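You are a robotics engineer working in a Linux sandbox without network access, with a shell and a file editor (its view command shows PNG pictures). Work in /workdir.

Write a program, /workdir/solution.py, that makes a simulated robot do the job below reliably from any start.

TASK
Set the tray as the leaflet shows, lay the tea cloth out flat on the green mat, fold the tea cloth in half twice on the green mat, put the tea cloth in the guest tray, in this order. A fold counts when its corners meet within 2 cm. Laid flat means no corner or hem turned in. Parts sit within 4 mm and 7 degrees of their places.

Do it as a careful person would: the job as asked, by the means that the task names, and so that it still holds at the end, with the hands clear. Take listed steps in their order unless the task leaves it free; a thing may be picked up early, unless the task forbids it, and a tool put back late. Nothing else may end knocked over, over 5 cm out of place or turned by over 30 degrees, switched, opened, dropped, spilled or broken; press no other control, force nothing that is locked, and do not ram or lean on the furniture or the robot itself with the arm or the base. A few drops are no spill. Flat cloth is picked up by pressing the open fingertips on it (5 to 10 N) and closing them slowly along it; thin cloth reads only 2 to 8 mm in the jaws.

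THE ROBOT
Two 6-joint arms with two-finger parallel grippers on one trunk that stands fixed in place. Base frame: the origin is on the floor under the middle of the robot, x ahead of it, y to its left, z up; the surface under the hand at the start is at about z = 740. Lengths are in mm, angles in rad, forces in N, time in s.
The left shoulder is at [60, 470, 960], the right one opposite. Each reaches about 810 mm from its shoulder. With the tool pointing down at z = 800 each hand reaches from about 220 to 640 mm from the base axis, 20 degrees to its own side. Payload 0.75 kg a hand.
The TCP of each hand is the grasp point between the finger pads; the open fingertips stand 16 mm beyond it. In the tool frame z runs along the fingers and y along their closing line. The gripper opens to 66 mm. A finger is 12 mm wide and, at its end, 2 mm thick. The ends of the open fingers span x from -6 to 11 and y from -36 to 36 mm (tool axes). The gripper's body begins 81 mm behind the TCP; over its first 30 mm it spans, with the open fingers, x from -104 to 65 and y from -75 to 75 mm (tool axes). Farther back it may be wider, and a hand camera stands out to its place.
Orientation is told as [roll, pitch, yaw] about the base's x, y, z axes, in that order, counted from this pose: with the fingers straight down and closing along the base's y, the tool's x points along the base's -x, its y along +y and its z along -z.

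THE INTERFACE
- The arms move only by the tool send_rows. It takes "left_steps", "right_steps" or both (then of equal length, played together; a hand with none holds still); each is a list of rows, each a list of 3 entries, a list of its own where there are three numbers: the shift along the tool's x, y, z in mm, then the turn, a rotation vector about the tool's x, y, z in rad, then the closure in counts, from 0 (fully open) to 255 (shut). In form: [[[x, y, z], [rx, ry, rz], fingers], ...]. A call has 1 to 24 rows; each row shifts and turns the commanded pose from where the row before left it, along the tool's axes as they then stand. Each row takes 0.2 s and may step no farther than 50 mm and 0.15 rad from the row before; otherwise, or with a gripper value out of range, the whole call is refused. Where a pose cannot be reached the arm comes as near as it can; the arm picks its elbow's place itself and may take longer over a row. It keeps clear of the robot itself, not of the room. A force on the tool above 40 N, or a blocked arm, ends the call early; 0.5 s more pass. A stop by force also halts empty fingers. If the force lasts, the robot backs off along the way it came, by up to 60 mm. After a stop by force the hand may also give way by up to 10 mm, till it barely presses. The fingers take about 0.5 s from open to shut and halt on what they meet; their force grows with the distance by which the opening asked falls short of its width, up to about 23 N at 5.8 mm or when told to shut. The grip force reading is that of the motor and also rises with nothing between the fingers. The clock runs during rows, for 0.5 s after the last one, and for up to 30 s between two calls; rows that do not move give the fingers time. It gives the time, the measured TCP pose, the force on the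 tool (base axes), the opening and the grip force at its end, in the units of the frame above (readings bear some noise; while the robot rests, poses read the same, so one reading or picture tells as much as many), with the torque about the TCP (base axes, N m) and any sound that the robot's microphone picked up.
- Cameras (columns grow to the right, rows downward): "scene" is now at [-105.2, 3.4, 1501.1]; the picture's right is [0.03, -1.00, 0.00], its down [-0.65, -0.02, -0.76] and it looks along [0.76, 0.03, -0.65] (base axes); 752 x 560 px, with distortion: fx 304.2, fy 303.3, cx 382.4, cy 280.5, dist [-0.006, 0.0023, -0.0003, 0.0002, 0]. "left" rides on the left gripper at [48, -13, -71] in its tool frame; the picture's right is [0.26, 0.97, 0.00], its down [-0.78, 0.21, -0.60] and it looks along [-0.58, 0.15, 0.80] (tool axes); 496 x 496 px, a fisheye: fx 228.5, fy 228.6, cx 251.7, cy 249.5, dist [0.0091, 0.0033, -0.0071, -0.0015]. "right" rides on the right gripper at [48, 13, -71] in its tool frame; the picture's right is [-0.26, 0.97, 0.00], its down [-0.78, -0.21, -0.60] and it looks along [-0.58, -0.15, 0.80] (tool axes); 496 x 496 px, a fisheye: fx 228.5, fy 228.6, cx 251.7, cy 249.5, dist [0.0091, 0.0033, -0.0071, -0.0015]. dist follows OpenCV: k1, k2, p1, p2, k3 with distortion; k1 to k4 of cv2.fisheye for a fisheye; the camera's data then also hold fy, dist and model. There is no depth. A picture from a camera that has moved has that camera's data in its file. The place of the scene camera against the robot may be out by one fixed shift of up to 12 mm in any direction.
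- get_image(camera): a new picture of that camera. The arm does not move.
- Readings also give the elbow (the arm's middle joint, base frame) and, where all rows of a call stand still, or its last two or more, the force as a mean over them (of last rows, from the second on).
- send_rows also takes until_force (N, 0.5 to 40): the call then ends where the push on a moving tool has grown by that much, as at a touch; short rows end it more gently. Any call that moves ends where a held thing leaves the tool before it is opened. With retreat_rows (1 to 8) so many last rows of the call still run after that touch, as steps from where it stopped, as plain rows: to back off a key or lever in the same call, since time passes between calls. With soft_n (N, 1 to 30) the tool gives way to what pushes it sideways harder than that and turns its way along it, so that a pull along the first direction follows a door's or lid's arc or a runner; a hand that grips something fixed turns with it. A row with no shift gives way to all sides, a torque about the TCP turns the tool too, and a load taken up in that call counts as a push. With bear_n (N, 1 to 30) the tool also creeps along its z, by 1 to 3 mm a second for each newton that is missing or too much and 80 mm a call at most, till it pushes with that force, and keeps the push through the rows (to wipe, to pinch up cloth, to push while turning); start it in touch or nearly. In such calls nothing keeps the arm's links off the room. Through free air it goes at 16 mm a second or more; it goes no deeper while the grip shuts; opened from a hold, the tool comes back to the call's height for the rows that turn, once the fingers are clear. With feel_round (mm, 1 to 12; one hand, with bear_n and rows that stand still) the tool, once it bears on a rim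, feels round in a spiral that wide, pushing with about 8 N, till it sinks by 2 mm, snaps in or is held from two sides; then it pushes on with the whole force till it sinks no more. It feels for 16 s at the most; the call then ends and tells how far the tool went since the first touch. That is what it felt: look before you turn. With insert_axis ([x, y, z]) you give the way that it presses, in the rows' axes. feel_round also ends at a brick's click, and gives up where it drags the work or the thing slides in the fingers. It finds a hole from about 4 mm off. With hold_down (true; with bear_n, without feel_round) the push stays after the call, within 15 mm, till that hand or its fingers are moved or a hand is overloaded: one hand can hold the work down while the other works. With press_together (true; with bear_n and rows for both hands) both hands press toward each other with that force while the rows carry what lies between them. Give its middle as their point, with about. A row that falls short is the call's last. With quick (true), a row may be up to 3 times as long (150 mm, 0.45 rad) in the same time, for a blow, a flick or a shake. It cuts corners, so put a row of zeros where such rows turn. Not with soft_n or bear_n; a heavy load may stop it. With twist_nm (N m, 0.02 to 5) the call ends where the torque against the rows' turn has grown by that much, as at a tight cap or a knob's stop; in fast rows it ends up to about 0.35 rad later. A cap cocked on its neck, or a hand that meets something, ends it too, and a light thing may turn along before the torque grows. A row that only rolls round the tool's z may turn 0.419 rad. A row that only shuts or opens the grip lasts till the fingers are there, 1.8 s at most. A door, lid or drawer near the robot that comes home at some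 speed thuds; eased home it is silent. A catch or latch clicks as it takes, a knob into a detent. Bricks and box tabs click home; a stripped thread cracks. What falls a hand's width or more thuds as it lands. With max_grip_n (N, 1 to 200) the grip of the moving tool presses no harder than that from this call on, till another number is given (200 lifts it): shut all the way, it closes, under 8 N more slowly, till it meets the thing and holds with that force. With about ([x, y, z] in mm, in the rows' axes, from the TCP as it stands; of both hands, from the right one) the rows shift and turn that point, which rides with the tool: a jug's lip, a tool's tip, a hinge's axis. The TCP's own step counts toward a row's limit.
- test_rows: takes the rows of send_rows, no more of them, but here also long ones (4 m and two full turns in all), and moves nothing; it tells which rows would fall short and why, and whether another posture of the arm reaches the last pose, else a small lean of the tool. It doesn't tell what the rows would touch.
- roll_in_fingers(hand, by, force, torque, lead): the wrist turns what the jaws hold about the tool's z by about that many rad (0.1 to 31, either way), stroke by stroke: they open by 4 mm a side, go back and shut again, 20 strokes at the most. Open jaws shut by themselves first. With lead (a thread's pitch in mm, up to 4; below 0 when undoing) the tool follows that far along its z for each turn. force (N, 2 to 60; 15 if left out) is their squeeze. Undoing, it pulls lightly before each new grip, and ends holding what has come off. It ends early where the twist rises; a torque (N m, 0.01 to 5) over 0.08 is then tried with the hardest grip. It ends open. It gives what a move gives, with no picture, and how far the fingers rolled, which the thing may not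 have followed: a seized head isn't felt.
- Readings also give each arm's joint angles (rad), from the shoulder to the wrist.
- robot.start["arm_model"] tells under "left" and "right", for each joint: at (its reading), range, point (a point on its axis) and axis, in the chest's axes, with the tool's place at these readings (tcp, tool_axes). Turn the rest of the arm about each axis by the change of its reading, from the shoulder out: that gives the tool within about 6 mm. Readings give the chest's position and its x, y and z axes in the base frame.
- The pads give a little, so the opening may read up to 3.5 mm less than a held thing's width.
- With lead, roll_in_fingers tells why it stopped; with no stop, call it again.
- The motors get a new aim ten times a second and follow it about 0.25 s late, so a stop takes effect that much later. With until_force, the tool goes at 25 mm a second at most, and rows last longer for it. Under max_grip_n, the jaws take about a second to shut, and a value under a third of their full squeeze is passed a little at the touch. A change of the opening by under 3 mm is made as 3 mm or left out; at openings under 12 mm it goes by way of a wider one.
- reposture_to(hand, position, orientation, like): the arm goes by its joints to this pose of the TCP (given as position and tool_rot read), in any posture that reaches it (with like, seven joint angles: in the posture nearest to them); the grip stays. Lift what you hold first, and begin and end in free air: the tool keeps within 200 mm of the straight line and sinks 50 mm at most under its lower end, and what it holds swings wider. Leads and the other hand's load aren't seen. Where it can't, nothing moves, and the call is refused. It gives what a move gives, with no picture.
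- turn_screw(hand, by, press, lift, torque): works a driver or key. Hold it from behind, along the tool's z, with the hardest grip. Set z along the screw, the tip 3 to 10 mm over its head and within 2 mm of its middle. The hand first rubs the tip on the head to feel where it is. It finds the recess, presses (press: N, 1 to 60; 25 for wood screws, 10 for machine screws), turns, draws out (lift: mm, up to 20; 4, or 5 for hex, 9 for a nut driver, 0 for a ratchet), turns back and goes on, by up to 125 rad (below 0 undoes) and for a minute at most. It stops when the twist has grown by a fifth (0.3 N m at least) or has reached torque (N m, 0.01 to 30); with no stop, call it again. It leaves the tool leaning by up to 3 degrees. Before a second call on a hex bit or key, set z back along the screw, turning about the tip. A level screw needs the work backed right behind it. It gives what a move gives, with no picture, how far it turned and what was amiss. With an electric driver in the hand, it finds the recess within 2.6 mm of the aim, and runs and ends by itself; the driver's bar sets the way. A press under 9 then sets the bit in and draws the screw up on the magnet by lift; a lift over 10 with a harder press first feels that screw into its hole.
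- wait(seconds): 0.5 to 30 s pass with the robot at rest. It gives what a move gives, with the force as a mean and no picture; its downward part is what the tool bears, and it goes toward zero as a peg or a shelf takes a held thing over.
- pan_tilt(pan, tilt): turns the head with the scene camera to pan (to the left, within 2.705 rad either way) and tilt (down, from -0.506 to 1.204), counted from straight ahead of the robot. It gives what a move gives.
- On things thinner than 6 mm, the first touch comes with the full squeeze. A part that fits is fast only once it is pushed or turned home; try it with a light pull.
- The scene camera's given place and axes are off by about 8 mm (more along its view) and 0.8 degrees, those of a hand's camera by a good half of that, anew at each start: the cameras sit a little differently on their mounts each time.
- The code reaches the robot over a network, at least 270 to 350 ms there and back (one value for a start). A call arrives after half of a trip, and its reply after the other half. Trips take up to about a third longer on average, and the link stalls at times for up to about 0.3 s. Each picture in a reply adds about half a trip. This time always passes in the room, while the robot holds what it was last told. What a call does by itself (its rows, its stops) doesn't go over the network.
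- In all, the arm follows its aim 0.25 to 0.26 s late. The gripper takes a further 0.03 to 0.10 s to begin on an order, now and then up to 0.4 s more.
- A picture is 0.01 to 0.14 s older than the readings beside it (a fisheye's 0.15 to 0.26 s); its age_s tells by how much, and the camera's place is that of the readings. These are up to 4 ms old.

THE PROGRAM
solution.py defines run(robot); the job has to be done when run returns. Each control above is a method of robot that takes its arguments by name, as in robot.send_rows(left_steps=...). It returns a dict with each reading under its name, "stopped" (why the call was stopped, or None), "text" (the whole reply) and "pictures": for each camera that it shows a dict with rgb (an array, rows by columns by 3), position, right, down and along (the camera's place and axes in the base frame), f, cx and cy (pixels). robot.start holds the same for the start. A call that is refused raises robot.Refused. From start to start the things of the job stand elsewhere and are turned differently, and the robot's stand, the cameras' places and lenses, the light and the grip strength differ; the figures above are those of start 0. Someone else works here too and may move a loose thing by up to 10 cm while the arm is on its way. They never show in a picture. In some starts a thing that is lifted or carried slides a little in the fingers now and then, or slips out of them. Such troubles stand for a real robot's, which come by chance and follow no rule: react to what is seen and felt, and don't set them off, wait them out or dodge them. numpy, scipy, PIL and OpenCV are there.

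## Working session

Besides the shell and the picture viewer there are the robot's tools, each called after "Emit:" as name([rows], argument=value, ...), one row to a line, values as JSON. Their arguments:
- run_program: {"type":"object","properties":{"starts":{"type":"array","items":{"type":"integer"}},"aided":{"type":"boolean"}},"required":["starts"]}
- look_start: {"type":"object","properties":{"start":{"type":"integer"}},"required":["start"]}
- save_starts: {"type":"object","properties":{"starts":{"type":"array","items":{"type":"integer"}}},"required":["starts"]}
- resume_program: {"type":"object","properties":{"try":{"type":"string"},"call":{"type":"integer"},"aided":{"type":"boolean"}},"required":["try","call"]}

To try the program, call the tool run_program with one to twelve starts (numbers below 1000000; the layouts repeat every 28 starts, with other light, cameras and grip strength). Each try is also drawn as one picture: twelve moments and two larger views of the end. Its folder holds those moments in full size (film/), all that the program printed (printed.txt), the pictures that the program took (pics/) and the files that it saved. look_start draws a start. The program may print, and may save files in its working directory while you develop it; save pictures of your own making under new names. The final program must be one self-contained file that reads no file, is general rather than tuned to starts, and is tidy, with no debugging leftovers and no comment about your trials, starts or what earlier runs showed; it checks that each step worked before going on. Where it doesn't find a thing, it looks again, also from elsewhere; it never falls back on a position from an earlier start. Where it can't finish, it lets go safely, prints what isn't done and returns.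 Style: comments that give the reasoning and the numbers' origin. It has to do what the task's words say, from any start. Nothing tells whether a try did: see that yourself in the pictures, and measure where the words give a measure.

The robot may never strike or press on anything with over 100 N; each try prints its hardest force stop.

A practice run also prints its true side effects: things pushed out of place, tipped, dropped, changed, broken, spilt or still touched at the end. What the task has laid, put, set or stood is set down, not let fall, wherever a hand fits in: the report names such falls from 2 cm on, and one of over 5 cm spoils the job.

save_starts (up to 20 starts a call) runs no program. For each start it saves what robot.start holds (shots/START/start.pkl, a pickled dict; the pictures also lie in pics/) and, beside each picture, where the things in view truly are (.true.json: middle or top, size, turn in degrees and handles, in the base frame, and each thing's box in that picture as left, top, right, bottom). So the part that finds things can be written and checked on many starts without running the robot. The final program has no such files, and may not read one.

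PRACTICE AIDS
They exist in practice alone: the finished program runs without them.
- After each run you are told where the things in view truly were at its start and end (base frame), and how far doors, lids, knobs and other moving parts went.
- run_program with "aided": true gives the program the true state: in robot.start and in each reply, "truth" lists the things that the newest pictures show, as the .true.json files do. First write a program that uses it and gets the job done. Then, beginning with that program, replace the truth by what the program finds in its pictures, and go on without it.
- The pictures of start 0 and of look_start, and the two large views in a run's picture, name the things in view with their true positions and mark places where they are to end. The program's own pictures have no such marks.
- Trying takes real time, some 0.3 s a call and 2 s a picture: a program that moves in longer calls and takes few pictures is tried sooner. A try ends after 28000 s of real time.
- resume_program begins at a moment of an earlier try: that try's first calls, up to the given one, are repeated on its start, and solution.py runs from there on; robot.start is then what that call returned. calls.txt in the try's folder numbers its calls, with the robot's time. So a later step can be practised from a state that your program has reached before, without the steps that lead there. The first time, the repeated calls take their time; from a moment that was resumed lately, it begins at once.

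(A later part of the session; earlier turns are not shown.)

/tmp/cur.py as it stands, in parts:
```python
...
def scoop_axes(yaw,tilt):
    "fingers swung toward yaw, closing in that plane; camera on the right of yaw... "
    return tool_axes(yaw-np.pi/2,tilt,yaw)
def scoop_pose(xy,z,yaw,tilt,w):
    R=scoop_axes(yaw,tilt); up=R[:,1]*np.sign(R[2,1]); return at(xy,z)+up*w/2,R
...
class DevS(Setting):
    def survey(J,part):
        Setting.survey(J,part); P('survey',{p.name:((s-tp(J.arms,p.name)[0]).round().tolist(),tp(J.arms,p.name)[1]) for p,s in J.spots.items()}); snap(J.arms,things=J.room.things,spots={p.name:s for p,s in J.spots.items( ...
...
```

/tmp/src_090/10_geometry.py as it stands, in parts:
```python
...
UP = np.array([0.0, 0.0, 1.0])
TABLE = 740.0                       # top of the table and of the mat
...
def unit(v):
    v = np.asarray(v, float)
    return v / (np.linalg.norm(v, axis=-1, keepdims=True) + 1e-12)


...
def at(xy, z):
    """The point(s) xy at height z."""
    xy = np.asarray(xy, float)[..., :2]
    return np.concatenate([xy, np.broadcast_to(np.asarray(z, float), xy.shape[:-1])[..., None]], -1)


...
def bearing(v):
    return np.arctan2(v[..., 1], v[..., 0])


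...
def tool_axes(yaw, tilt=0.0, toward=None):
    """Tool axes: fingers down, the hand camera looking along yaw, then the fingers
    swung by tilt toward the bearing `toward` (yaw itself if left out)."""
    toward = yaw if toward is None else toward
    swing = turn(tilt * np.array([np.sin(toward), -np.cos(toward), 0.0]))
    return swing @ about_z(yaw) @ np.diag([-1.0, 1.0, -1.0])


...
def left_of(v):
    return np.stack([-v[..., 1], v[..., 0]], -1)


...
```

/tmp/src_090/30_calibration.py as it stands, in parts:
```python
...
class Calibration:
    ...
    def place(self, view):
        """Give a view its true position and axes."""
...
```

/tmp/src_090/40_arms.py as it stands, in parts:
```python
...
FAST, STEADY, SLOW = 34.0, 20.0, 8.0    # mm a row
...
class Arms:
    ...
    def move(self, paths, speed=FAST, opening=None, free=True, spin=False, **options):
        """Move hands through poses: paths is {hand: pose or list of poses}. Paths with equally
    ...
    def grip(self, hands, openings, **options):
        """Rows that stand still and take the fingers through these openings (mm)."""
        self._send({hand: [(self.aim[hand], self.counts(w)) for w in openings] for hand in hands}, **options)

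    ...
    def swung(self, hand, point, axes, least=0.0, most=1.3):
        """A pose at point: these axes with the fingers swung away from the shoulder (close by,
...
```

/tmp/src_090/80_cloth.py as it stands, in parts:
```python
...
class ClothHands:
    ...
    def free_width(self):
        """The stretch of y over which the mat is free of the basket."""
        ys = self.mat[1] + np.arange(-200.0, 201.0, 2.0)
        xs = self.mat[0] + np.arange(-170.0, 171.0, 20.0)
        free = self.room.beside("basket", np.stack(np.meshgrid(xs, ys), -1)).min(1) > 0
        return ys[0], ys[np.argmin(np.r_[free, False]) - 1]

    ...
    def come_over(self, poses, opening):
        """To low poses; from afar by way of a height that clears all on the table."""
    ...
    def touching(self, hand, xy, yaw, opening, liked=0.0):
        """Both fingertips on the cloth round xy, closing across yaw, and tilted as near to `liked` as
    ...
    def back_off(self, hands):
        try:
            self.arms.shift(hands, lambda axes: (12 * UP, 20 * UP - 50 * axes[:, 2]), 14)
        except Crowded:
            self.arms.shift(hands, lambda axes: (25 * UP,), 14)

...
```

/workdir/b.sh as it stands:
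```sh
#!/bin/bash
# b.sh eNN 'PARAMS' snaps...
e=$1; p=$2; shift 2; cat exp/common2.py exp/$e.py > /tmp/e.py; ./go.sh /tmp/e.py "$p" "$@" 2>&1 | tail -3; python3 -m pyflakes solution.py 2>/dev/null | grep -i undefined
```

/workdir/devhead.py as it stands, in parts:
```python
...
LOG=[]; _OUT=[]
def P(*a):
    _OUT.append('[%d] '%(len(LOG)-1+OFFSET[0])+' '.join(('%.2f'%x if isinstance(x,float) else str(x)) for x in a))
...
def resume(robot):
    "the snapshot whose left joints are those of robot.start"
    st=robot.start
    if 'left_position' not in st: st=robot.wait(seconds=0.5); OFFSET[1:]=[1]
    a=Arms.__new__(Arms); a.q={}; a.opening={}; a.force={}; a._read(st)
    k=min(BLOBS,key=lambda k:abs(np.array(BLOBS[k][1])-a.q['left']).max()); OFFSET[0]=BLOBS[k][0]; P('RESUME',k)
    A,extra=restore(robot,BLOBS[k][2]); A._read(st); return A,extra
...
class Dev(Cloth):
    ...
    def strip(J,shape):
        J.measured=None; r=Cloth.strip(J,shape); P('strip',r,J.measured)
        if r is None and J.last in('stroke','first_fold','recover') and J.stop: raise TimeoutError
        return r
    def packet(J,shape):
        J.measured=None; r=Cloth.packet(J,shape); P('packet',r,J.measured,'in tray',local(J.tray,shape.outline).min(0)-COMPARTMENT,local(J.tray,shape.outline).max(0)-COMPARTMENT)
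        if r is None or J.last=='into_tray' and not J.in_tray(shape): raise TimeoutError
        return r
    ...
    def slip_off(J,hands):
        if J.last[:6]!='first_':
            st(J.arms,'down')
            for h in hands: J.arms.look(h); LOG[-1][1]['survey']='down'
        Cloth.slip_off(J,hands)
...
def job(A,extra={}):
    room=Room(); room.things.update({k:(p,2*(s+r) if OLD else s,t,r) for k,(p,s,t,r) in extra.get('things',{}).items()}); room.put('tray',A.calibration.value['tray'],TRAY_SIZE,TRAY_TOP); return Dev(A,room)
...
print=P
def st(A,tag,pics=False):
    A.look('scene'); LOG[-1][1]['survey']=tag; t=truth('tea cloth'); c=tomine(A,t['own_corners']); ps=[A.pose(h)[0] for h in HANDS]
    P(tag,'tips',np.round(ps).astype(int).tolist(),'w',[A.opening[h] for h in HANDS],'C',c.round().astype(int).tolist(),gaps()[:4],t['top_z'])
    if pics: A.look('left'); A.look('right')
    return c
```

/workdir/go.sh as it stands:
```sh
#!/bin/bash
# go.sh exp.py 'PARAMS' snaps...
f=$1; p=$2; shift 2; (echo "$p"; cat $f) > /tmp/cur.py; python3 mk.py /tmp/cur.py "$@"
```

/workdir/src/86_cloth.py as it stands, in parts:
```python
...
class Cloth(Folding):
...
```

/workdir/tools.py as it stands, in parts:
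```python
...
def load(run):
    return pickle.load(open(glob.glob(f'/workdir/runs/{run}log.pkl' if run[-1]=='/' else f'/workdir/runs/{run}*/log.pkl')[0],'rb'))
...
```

```bash
cd /workdir && cat t26.py | head -60; cat t31.py; ls runs/067_start22 runs/067_start22/pics runs/068_start22/pics; grep -E "^(INS|D|W|TILT|LIFT|TOP|GX|GY)\b|INS=|TOP=" runs/067_start22/solution.py runs/068_start22/solution.py | cut -c1-200
```

```text
"t26.py run_dir:i,j ... : hand pictures as they are, scene pictures zoomed on the cloth"
import sys; from tools import *
ims=[]
for spec in sys.argv[1:]:
    run,idx=spec.split(':'); run+='/'; L=load(run)
    idx=[i for i,(n,k,r) in enumerate(L) if n=='get_image' and k.get('survey','')[:4] in idx.split(',')] if not idx[0].isdigit() else map(int,idx.split(','))
    for i in idx:
        n,k,r=L[i]; c=r['pictures'][k['camera']]
        if k['camera']=='scene':
            t=[t for t in r['truth'] if t['name']=='tea cloth'][0]; m=np.array(t['centre'],float); im=lookat(c,m,330,400)
        else: im=cv2.resize(c['rgb'][40:420,60:440],(400,400),interpolation=cv2.INTER_CUBIC)
        im=(255*(im/255.)**.65).astype(np.uint8).copy(); cv2.putText(im,'%s %d %s'%(run,i,k.get('survey','')),(3,14),0,.5,(255,255,0),1); ims.append(im)
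sheet(ims,4,'a')
"t31.py run_dir:i,j ... : large crops round the fingertips"
import sys; from tools import *
ims=[]
for spec in sys.argv[1:]:
    run,idx=spec.split(':'); run+='/'; L=load(run)
    for i in map(int,idx.split(',')):
        n,k,r=L[i]; c=r['pictures'][k['camera']]
        if k['camera']=='scene':
            t=[t for t in r['truth'] if t['name']=='tea cloth'][0]; m=np.array(t['centre'],float); im=lookat(c,m,220,520)
        else: im=cv2.resize(c['rgb'][30:330,100:400],(520,520),interpolation=cv2.INTER_CUBIC)
        im=(255*(im/255.)**.6).astype(np.uint8).copy(); cv2.putText(im,'%s %d %s %s'%(run,i,k['camera'],k.get('survey','')),(3,14),0,.5,(255,255,0),1); ims.append(im)
sheet(ims,3,'a')
runs/067_start22:
calls.txt
film
film.png
log.pkl
out.txt
pics
printed.txt
snap.pkl
solution.py

runs/067_start22/pics:
178_scene.json
178_scene.png
180_scene.json
180_scene.png
181_scene.json
181_scene.png
185_scene.json
185_scene.png
186_left.json
186_left.png
188_scene.json
188_scene.png
189_left.json
189_left.png
191_scene.json
191_scene.png
192_right.json
192_right.png
194_scene.json
194_scene.png
195_right.json
195_right.png
197_scene.json
197_scene.png
198_right.json
198_right.png
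200_scene.json
200_scene.png
201_left.json
201_left.png
202_right.json
202_right.png
205_scene.json
205_scene.png
206_left.json
206_left.png
207_right.json
207_right.png

runs/068_start22/pics:
209_right.json
209_right.png
210_scene.json
210_scene.png
215_scene.json
215_scene.png
216_left.json
216_left.png
217_right.json
217_right.png
219_scene.json
219_scene.png
220_left.json
220_left.png
221_right.json
221_right.png
223_scene.json
223_scene.png
224_left.json
224_left.png
225_right.json
225_right.png
227_scene.json
227_scene.png
228_left.json
228_left.png
229_right.json
229_right.png
231_scene.json
231_scene.png
232_left.json
232_left.png
233_right.json
233_right.png
236_scene.json
236_scene.png
237_left.json
237_left.png
238_right.json
238_right.png
241_scene.json
241_scene.png
runs/067_start22/solution.py:TILT=.73;W=45.;D=65;LIFT=75;INS=45
runs/068_start22/solution.py:TOP=135;GX=48;GY=22
```

```bash
cd /workdir && python3 - <<'E'
from tools import *
for run in ('067_start22/','068_start22/'):
    L=load(run); print([(i,k['camera'],k.get('survey','')) for i,(n,k,r) in enumerate(L) if n=='get_image'])
E
python3 t26.py 067_start22:19,20,22,24,26,28 068_start22:6,8,9,11,13,15
```

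```text
[(2, 'scene', 'in'), (3, 'scene', 'start'), (7, 'scene', 'onflange'), (8, 'left', ''), (10, 'scene', 'gripped'), (11, 'left', ''), (13, 'scene', 'ready'), (14, 'right', ''), (16, 'scene', 'lift40'), (17, 'right', ''), (19, 'scene', 'lift75'), (20, 'right', ''), (22, 'scene', 'under'), (23, 'left', ''), (24, 'right', ''), (27, 'scene', 'shut'), (28, 'left', ''), (29, 'right', '')]
[(1, 'scene', 'start'), (6, 'scene', 'alone'), (7, 'left', ''), (8, 'right', ''), (10, 'scene', 'top'), (11, 'left', ''), (12, 'right', ''), (14, 'scene', 'arc0'), (15, 'left', ''), (16, 'right', ''), (18, 'scene', 'arc1'), (19, 'left', ''), (20, 'right', ''), (22, 'scene', 'arc2'), (23, 'left', ''), (24, 'right', ''), (27, 'scene', 'free'), (28, 'left', ''), (29, 'right', ''), (32, 'scene', 'in')]Traceback (most recent call last):
  File "/workdir/t26.py", line 8, in <module>
    n,k,r=L[i]; c=r['pictures'][k['camera']]
                                ~^^^^^^^^^^
KeyError: 'camera'
```

```bash
cd /workdir && python3 t26.py 067_start22:19,20,22,24,27,29 068_start22:6,10,14,18,22,27
```

```text
(no output)
```

View /workdir/v/a.png

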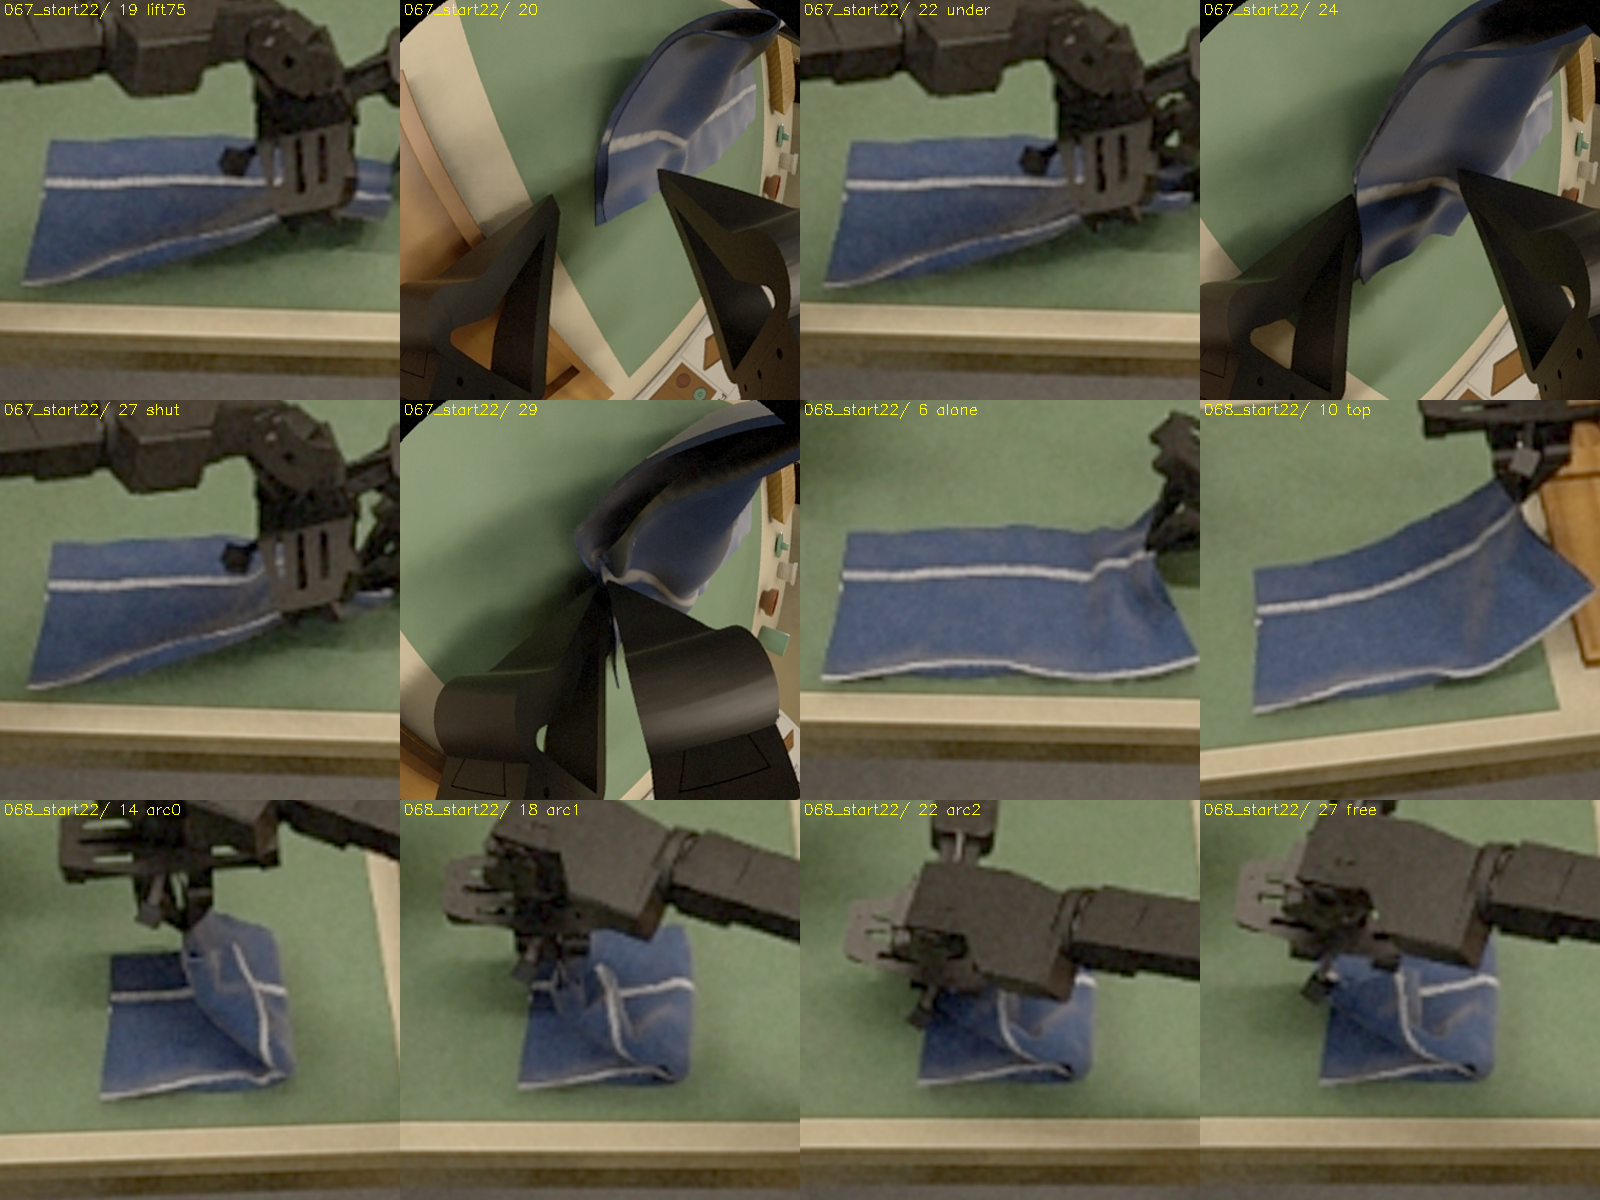

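```bash
cd /workdir && cp -r src /tmp/src_091 && cat > exp/e66.py <<'E'

@harness
def run(robot):
    A,extra=resume(robot); J=job(A,extra); s=J.survey(); place=J.strip(s); C=st(A,'start'); yaw=place[2]
    held=np.argsort(C[:,1])[:2]; foot=np.argsort(C[:,1])[2:]
    O=C[held].mean(0)[:2]; u=unit(C[foot].mean(0)[:2]-O); v=-left_of(u)
    P1=O-141*v+INS*u
    pl=J.touching("left",P1,bearing(-u),40.,.4); pl=(pl[0]+1*UP,pl[1]); P('P1',P1,np.degrees(np.arccos(-pl[1][2,2])),'mat',J.mat,J.free_width())
    J.come_over({'left':(pl[0]+35*UP,pl[1])},40.); A.move({'left':pl},SLOW)
    A.grip(['left'],[0,0]); st(A,'gripped')
    look=scoop_pose(O-D*v-45*u,TABLE+25,bearing(u),.73,W)
    J.come_over({'right':look},W)
    A.move({'left':[A.swung('left',pl[0]+z*UP+at(a*v,0),pl[1]) for z,a in ((40,8),(LIFT,20))]},SLOW); C=st(A,'lift'); A.look('right'); LOG[-1][1]['survey']='lift'
    c=C[held].mean(0)[:2]; e=c-G*v
    A.move({'right':[scoop_pose(e+d*u,TABLE+z,bearing(u),.73,W) for d,z in ((-12,4),(DEEP,3))]},SLOW); st(A,'under'); A.look('right'); LOG[-1][1]['survey']='under'
    A.move({'right':scoop_pose(e+DEEP*u,TABLE+5,bearing(u),.73,14.)},3,opening=(W,14.)); A.grip(['right'],[0,0]); C=st(A,'shut'); A.look('right'); LOG[-1][1]['survey']='shut'
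    H='right'; p,R=A.pose(H); P('in hand',(C[held]-p)@R)
    def pose(xy,z,tilt): return A.swung(H,at(xy,TABLE+z),scoop_axes(np.pi/2,tilt))
    A.move({'left':A.swung('left',pl[0]+30*UP+at(8*v,0),pl[1]),H:pose(p[:2]+[8,0],30,.7)},SLOW)
    A.grip(['left'],[30.]); J.back_off(['left']); A.move({'left':(np.array([400.,180,900]),tool_axes(-np.pi/2,.3))},opening=66); C=st(A,'alone',1); p,R=A.pose(H); P('in hand',(C[held]-p)@R)
    X=p[0]+5; low=J.free_width()[0]; fy=low+185
    A.move({H:[pose((X,p[1]-40),70,.5),pose((X,p[1]-90),110,.3),pose((X,fy-205),TOP,0.)]},10); C=st(A,'top',1); p,R=A.pose(H); P('in hand',(C[held]-p)@R)
    for k,angles in enumerate(((-10,10,30),(45,60),(72,82,90))):
        f=C[foot].mean(0); end=np.array([f[0]-75,f[1]-GY]); cy=f[1]-150
        ps=[pose((X+(end[0]-X)*np.clip(a/60,0,1),cy+(end[1]-cy)*np.sin(np.radians(a))),10+(TOP-10)*np.cos(np.radians(a)),-LEAN*min(1,(a+30)/80)) for a in angles]
        A.move({H:ps},8); C=st(A,'arc%d'%k,1); P('lean',np.arcsin(A.pose(H)[1][1,2]))
    J.slip_off([H]); st(A,'free'); s=J.survey(); P(Cloth.packet(J,s),J.measured)
E
./b.sh e66 'LIMIT=900;OLD=True;INS=45;D=85;W=45.;LIFT=80;G=57;DEEP=19;TOP=130;GY=24;LEAN=.6' 085_start14:113
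```

```text
(no output)
```

Emit:
resume_program(try="085_start14", call=113, aided=true)

```text
start 14: the program ran to its end; ended at 357 s after 52 calls; force stops 0; side effects: none; picture: runs/092_start14/film.png
truly, at the start (base frame, mm): drip bowl middle [545.0, 394.0, 755.0], turned 175.0 degrees; tea mug middle [604.0, 204.0, 777.0], turned -75.0 degrees; tea infuser middle [726.0, 281.0, 764.0], turned 142.0 degrees; mug lid middle [609.0, 306.0, 754.0], turned -152.0 degrees; tea cloth middle [392.0, 307.0, 760.0], its own corners [[312.0, 383.0, 750.0], [327.0, 214.0, 749.0], [462.0, 222.0, 745.0], [467.0, 399.0, 745.0]], 32% lying open; green mat top [465.0, -70.0, 740.0], turned -90.0 degrees; tray top [413.0, -400.0, 746.0], turned -90.0 degrees; bamboo basket middle [394.0, 307.0, 755.0], turned -87.0 degrees
truly, at the end (base frame, mm): drip bowl middle [545.0, 394.0, 755.0], turned 175.0 degrees; tea mug middle [604.0, 204.0, 777.0], turned -75.0 degrees; tea infuser middle [726.0, 281.0, 764.0], turned 142.0 degrees; mug lid middle [609.0, 306.0, 754.0], turned -152.0 degrees; tea cloth middle [408.0, -126.0, 749.0], its own corners [[437.0, 8.0, 751.0], [528.0, -178.0, 741.0], [396.0, -32.0, 744.0], [482.0, -61.0, 743.0]], 36% lying open; green mat top [465.0, -70.0, 740.0], turned -90.0 degrees; tray top [413.0, -400.0, 746.0], turned -90.0 degrees; guest tray middle [460.0, -400.0, 748.0], turned 180.0 degrees; bamboo basket middle [394.0, 307.0, 755.0], turned -87.0 degrees
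```

```bash
cd /workdir && d=$(ls runs | tail -1); echo $d; cut -c1-250 runs/$d/out.txt; python3 t26.py $d:lift,unde,shut,alon,top,arc0,arc1,arc2,down,free
```

```text
092_start14
[113] RESUME 085_start14:113
[115] SURVEY in t 270 area 0.48 box 156 310 0.52 756.00 [[473, 127, 744], [475, -173, 741], [474, -176, 746], [468, 124, 745]] [300, 300, 6, 3, 303, 297]
[115] SNAP
[115] strip [402.5 -28.4   0. ] (array([148.2, 150.7]), array([300.9, 303.4]))
[116] start tips [[290, 639, 986], [289, -640, 988]] w [60.1, 59.8] C [[472, 127, 744], [474, -173, 741], [473, -176, 746], [467, 124, 745]] [300, 300, 6, 3] 756.00
[116] P1 [ 331.9 -131.4] 29.79 mat [463.9 -69.8   0. ] (np.float64(-269.79765266515557), np.float64(130.20234733484443))
[121] gripped tips [[334, -138, 747], [291, -640, 991]] w [2.2, 59.8] C [[470, 117, 745], [461, -181, 741], [449, -190, 745], [466, 111, 746]] [298, 301, 7, 15] 767.00
[124] lift tips [[353, -133, 817], [389, -205, 780]] w [2.2, 44.8] C [[465, 108, 745], [447, -190, 741], [441, -197, 748], [461, 102, 746]] [299, 300, 7, 9] 832.00
[127] under tips [[354, -134, 820], [388, -158, 758]] w [2.2, 44.8] C [[464, 106, 745], [430, -189, 741], [410, -184, 759], [459, 100, 746]] [297, 288, 8, 21] 830.00
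[131] shut tips [[355, -134, 823], [385, -170, 750]] w [2.2, 1.9] C [[463, 103, 745], [425, -190, 741], [404, -181, 761], [459, 97, 746]] [295, 283, 7, 23] 830.00
[132] in hand [[-19.2  -0.8 -16.3]
 [-40.1 -21.1  -7.9]]
[137] alone tips [[401, 179, 901], [395, -168, 771]] w [66.0, 1.9] C [[463, 103, 745], [438, -194, 741], [414, -179, 784], [459, 97, 746]] [298, 280, 7, 28] 790.00
[139] in hand [[-18.8  -0.  -16.6]
 [-42.6 -39.2   6.8]]
[141] top tips [[399, 180, 902], [403, -289, 874]] w [66.0, 1.8] C [[438, 8, 750], [525, -275, 741], [421, -286, 890], [482, -61, 744]] [296, 233, 82, 105] 890.00
[143] in hand [[ -18.8    3.2  -16.1]
 [-121.5   13.6  133.8]]
[146] arc0 tips [[399, 180, 903], [392, -113, 857]] w [66.0, 1.8] C [[438, 9, 750], [527, -225, 745], [410, -103, 872], [482, -61, 744]] [250, 83, 83, 169] 872.00
[148] lean -0.44
[150] arc1 tips [[399, 180, 903], [386, -66, 810]] w [66.0, 1.8] C [[438, 9, 750], [527, -188, 742], [403, -55, 826], [482, -61, 744]] [216, 79, 83, 182] 826.00
[152] lean -0.49
[154] arc2 tips [[399, 181, 903], [384, -50, 751]] w [66.0, 1.8] C [[438, 8, 751], [526, -182, 741], [400, -42, 769], [482, -61, 744]] [209, 84, 82, 188] 784.00
[156] lean -0.37
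[157] down tips [[399, 181, 903], [384, -50, 751]] w [66.0, 1.8] C [[438, 8, 751], [526, -182, 741], [400, -42, 768], [482, -61, 744]] [209, 84, 82, 188] 784.00
[163] free tips [[399, 181, 904], [371, -21, 851]] w [66.0, 59.9] C [[436, 8, 751], [527, -178, 741], [395, -32, 744], [481, -61, 743]] [207, 91, 82, 197] 782.00
[165] SURVEY in t 356 area 0.33 box 174 241 0.36 782.00 [[437, 8, 751], [528, -178, 741], [396, -32, 744], [482, -61, 743]] [207, 91, 82, 197, 57, 126]
[165] SNAP
[165] None (array([174.9, 241.7]), 1.3165380083460114)
[165] real 196.02
```

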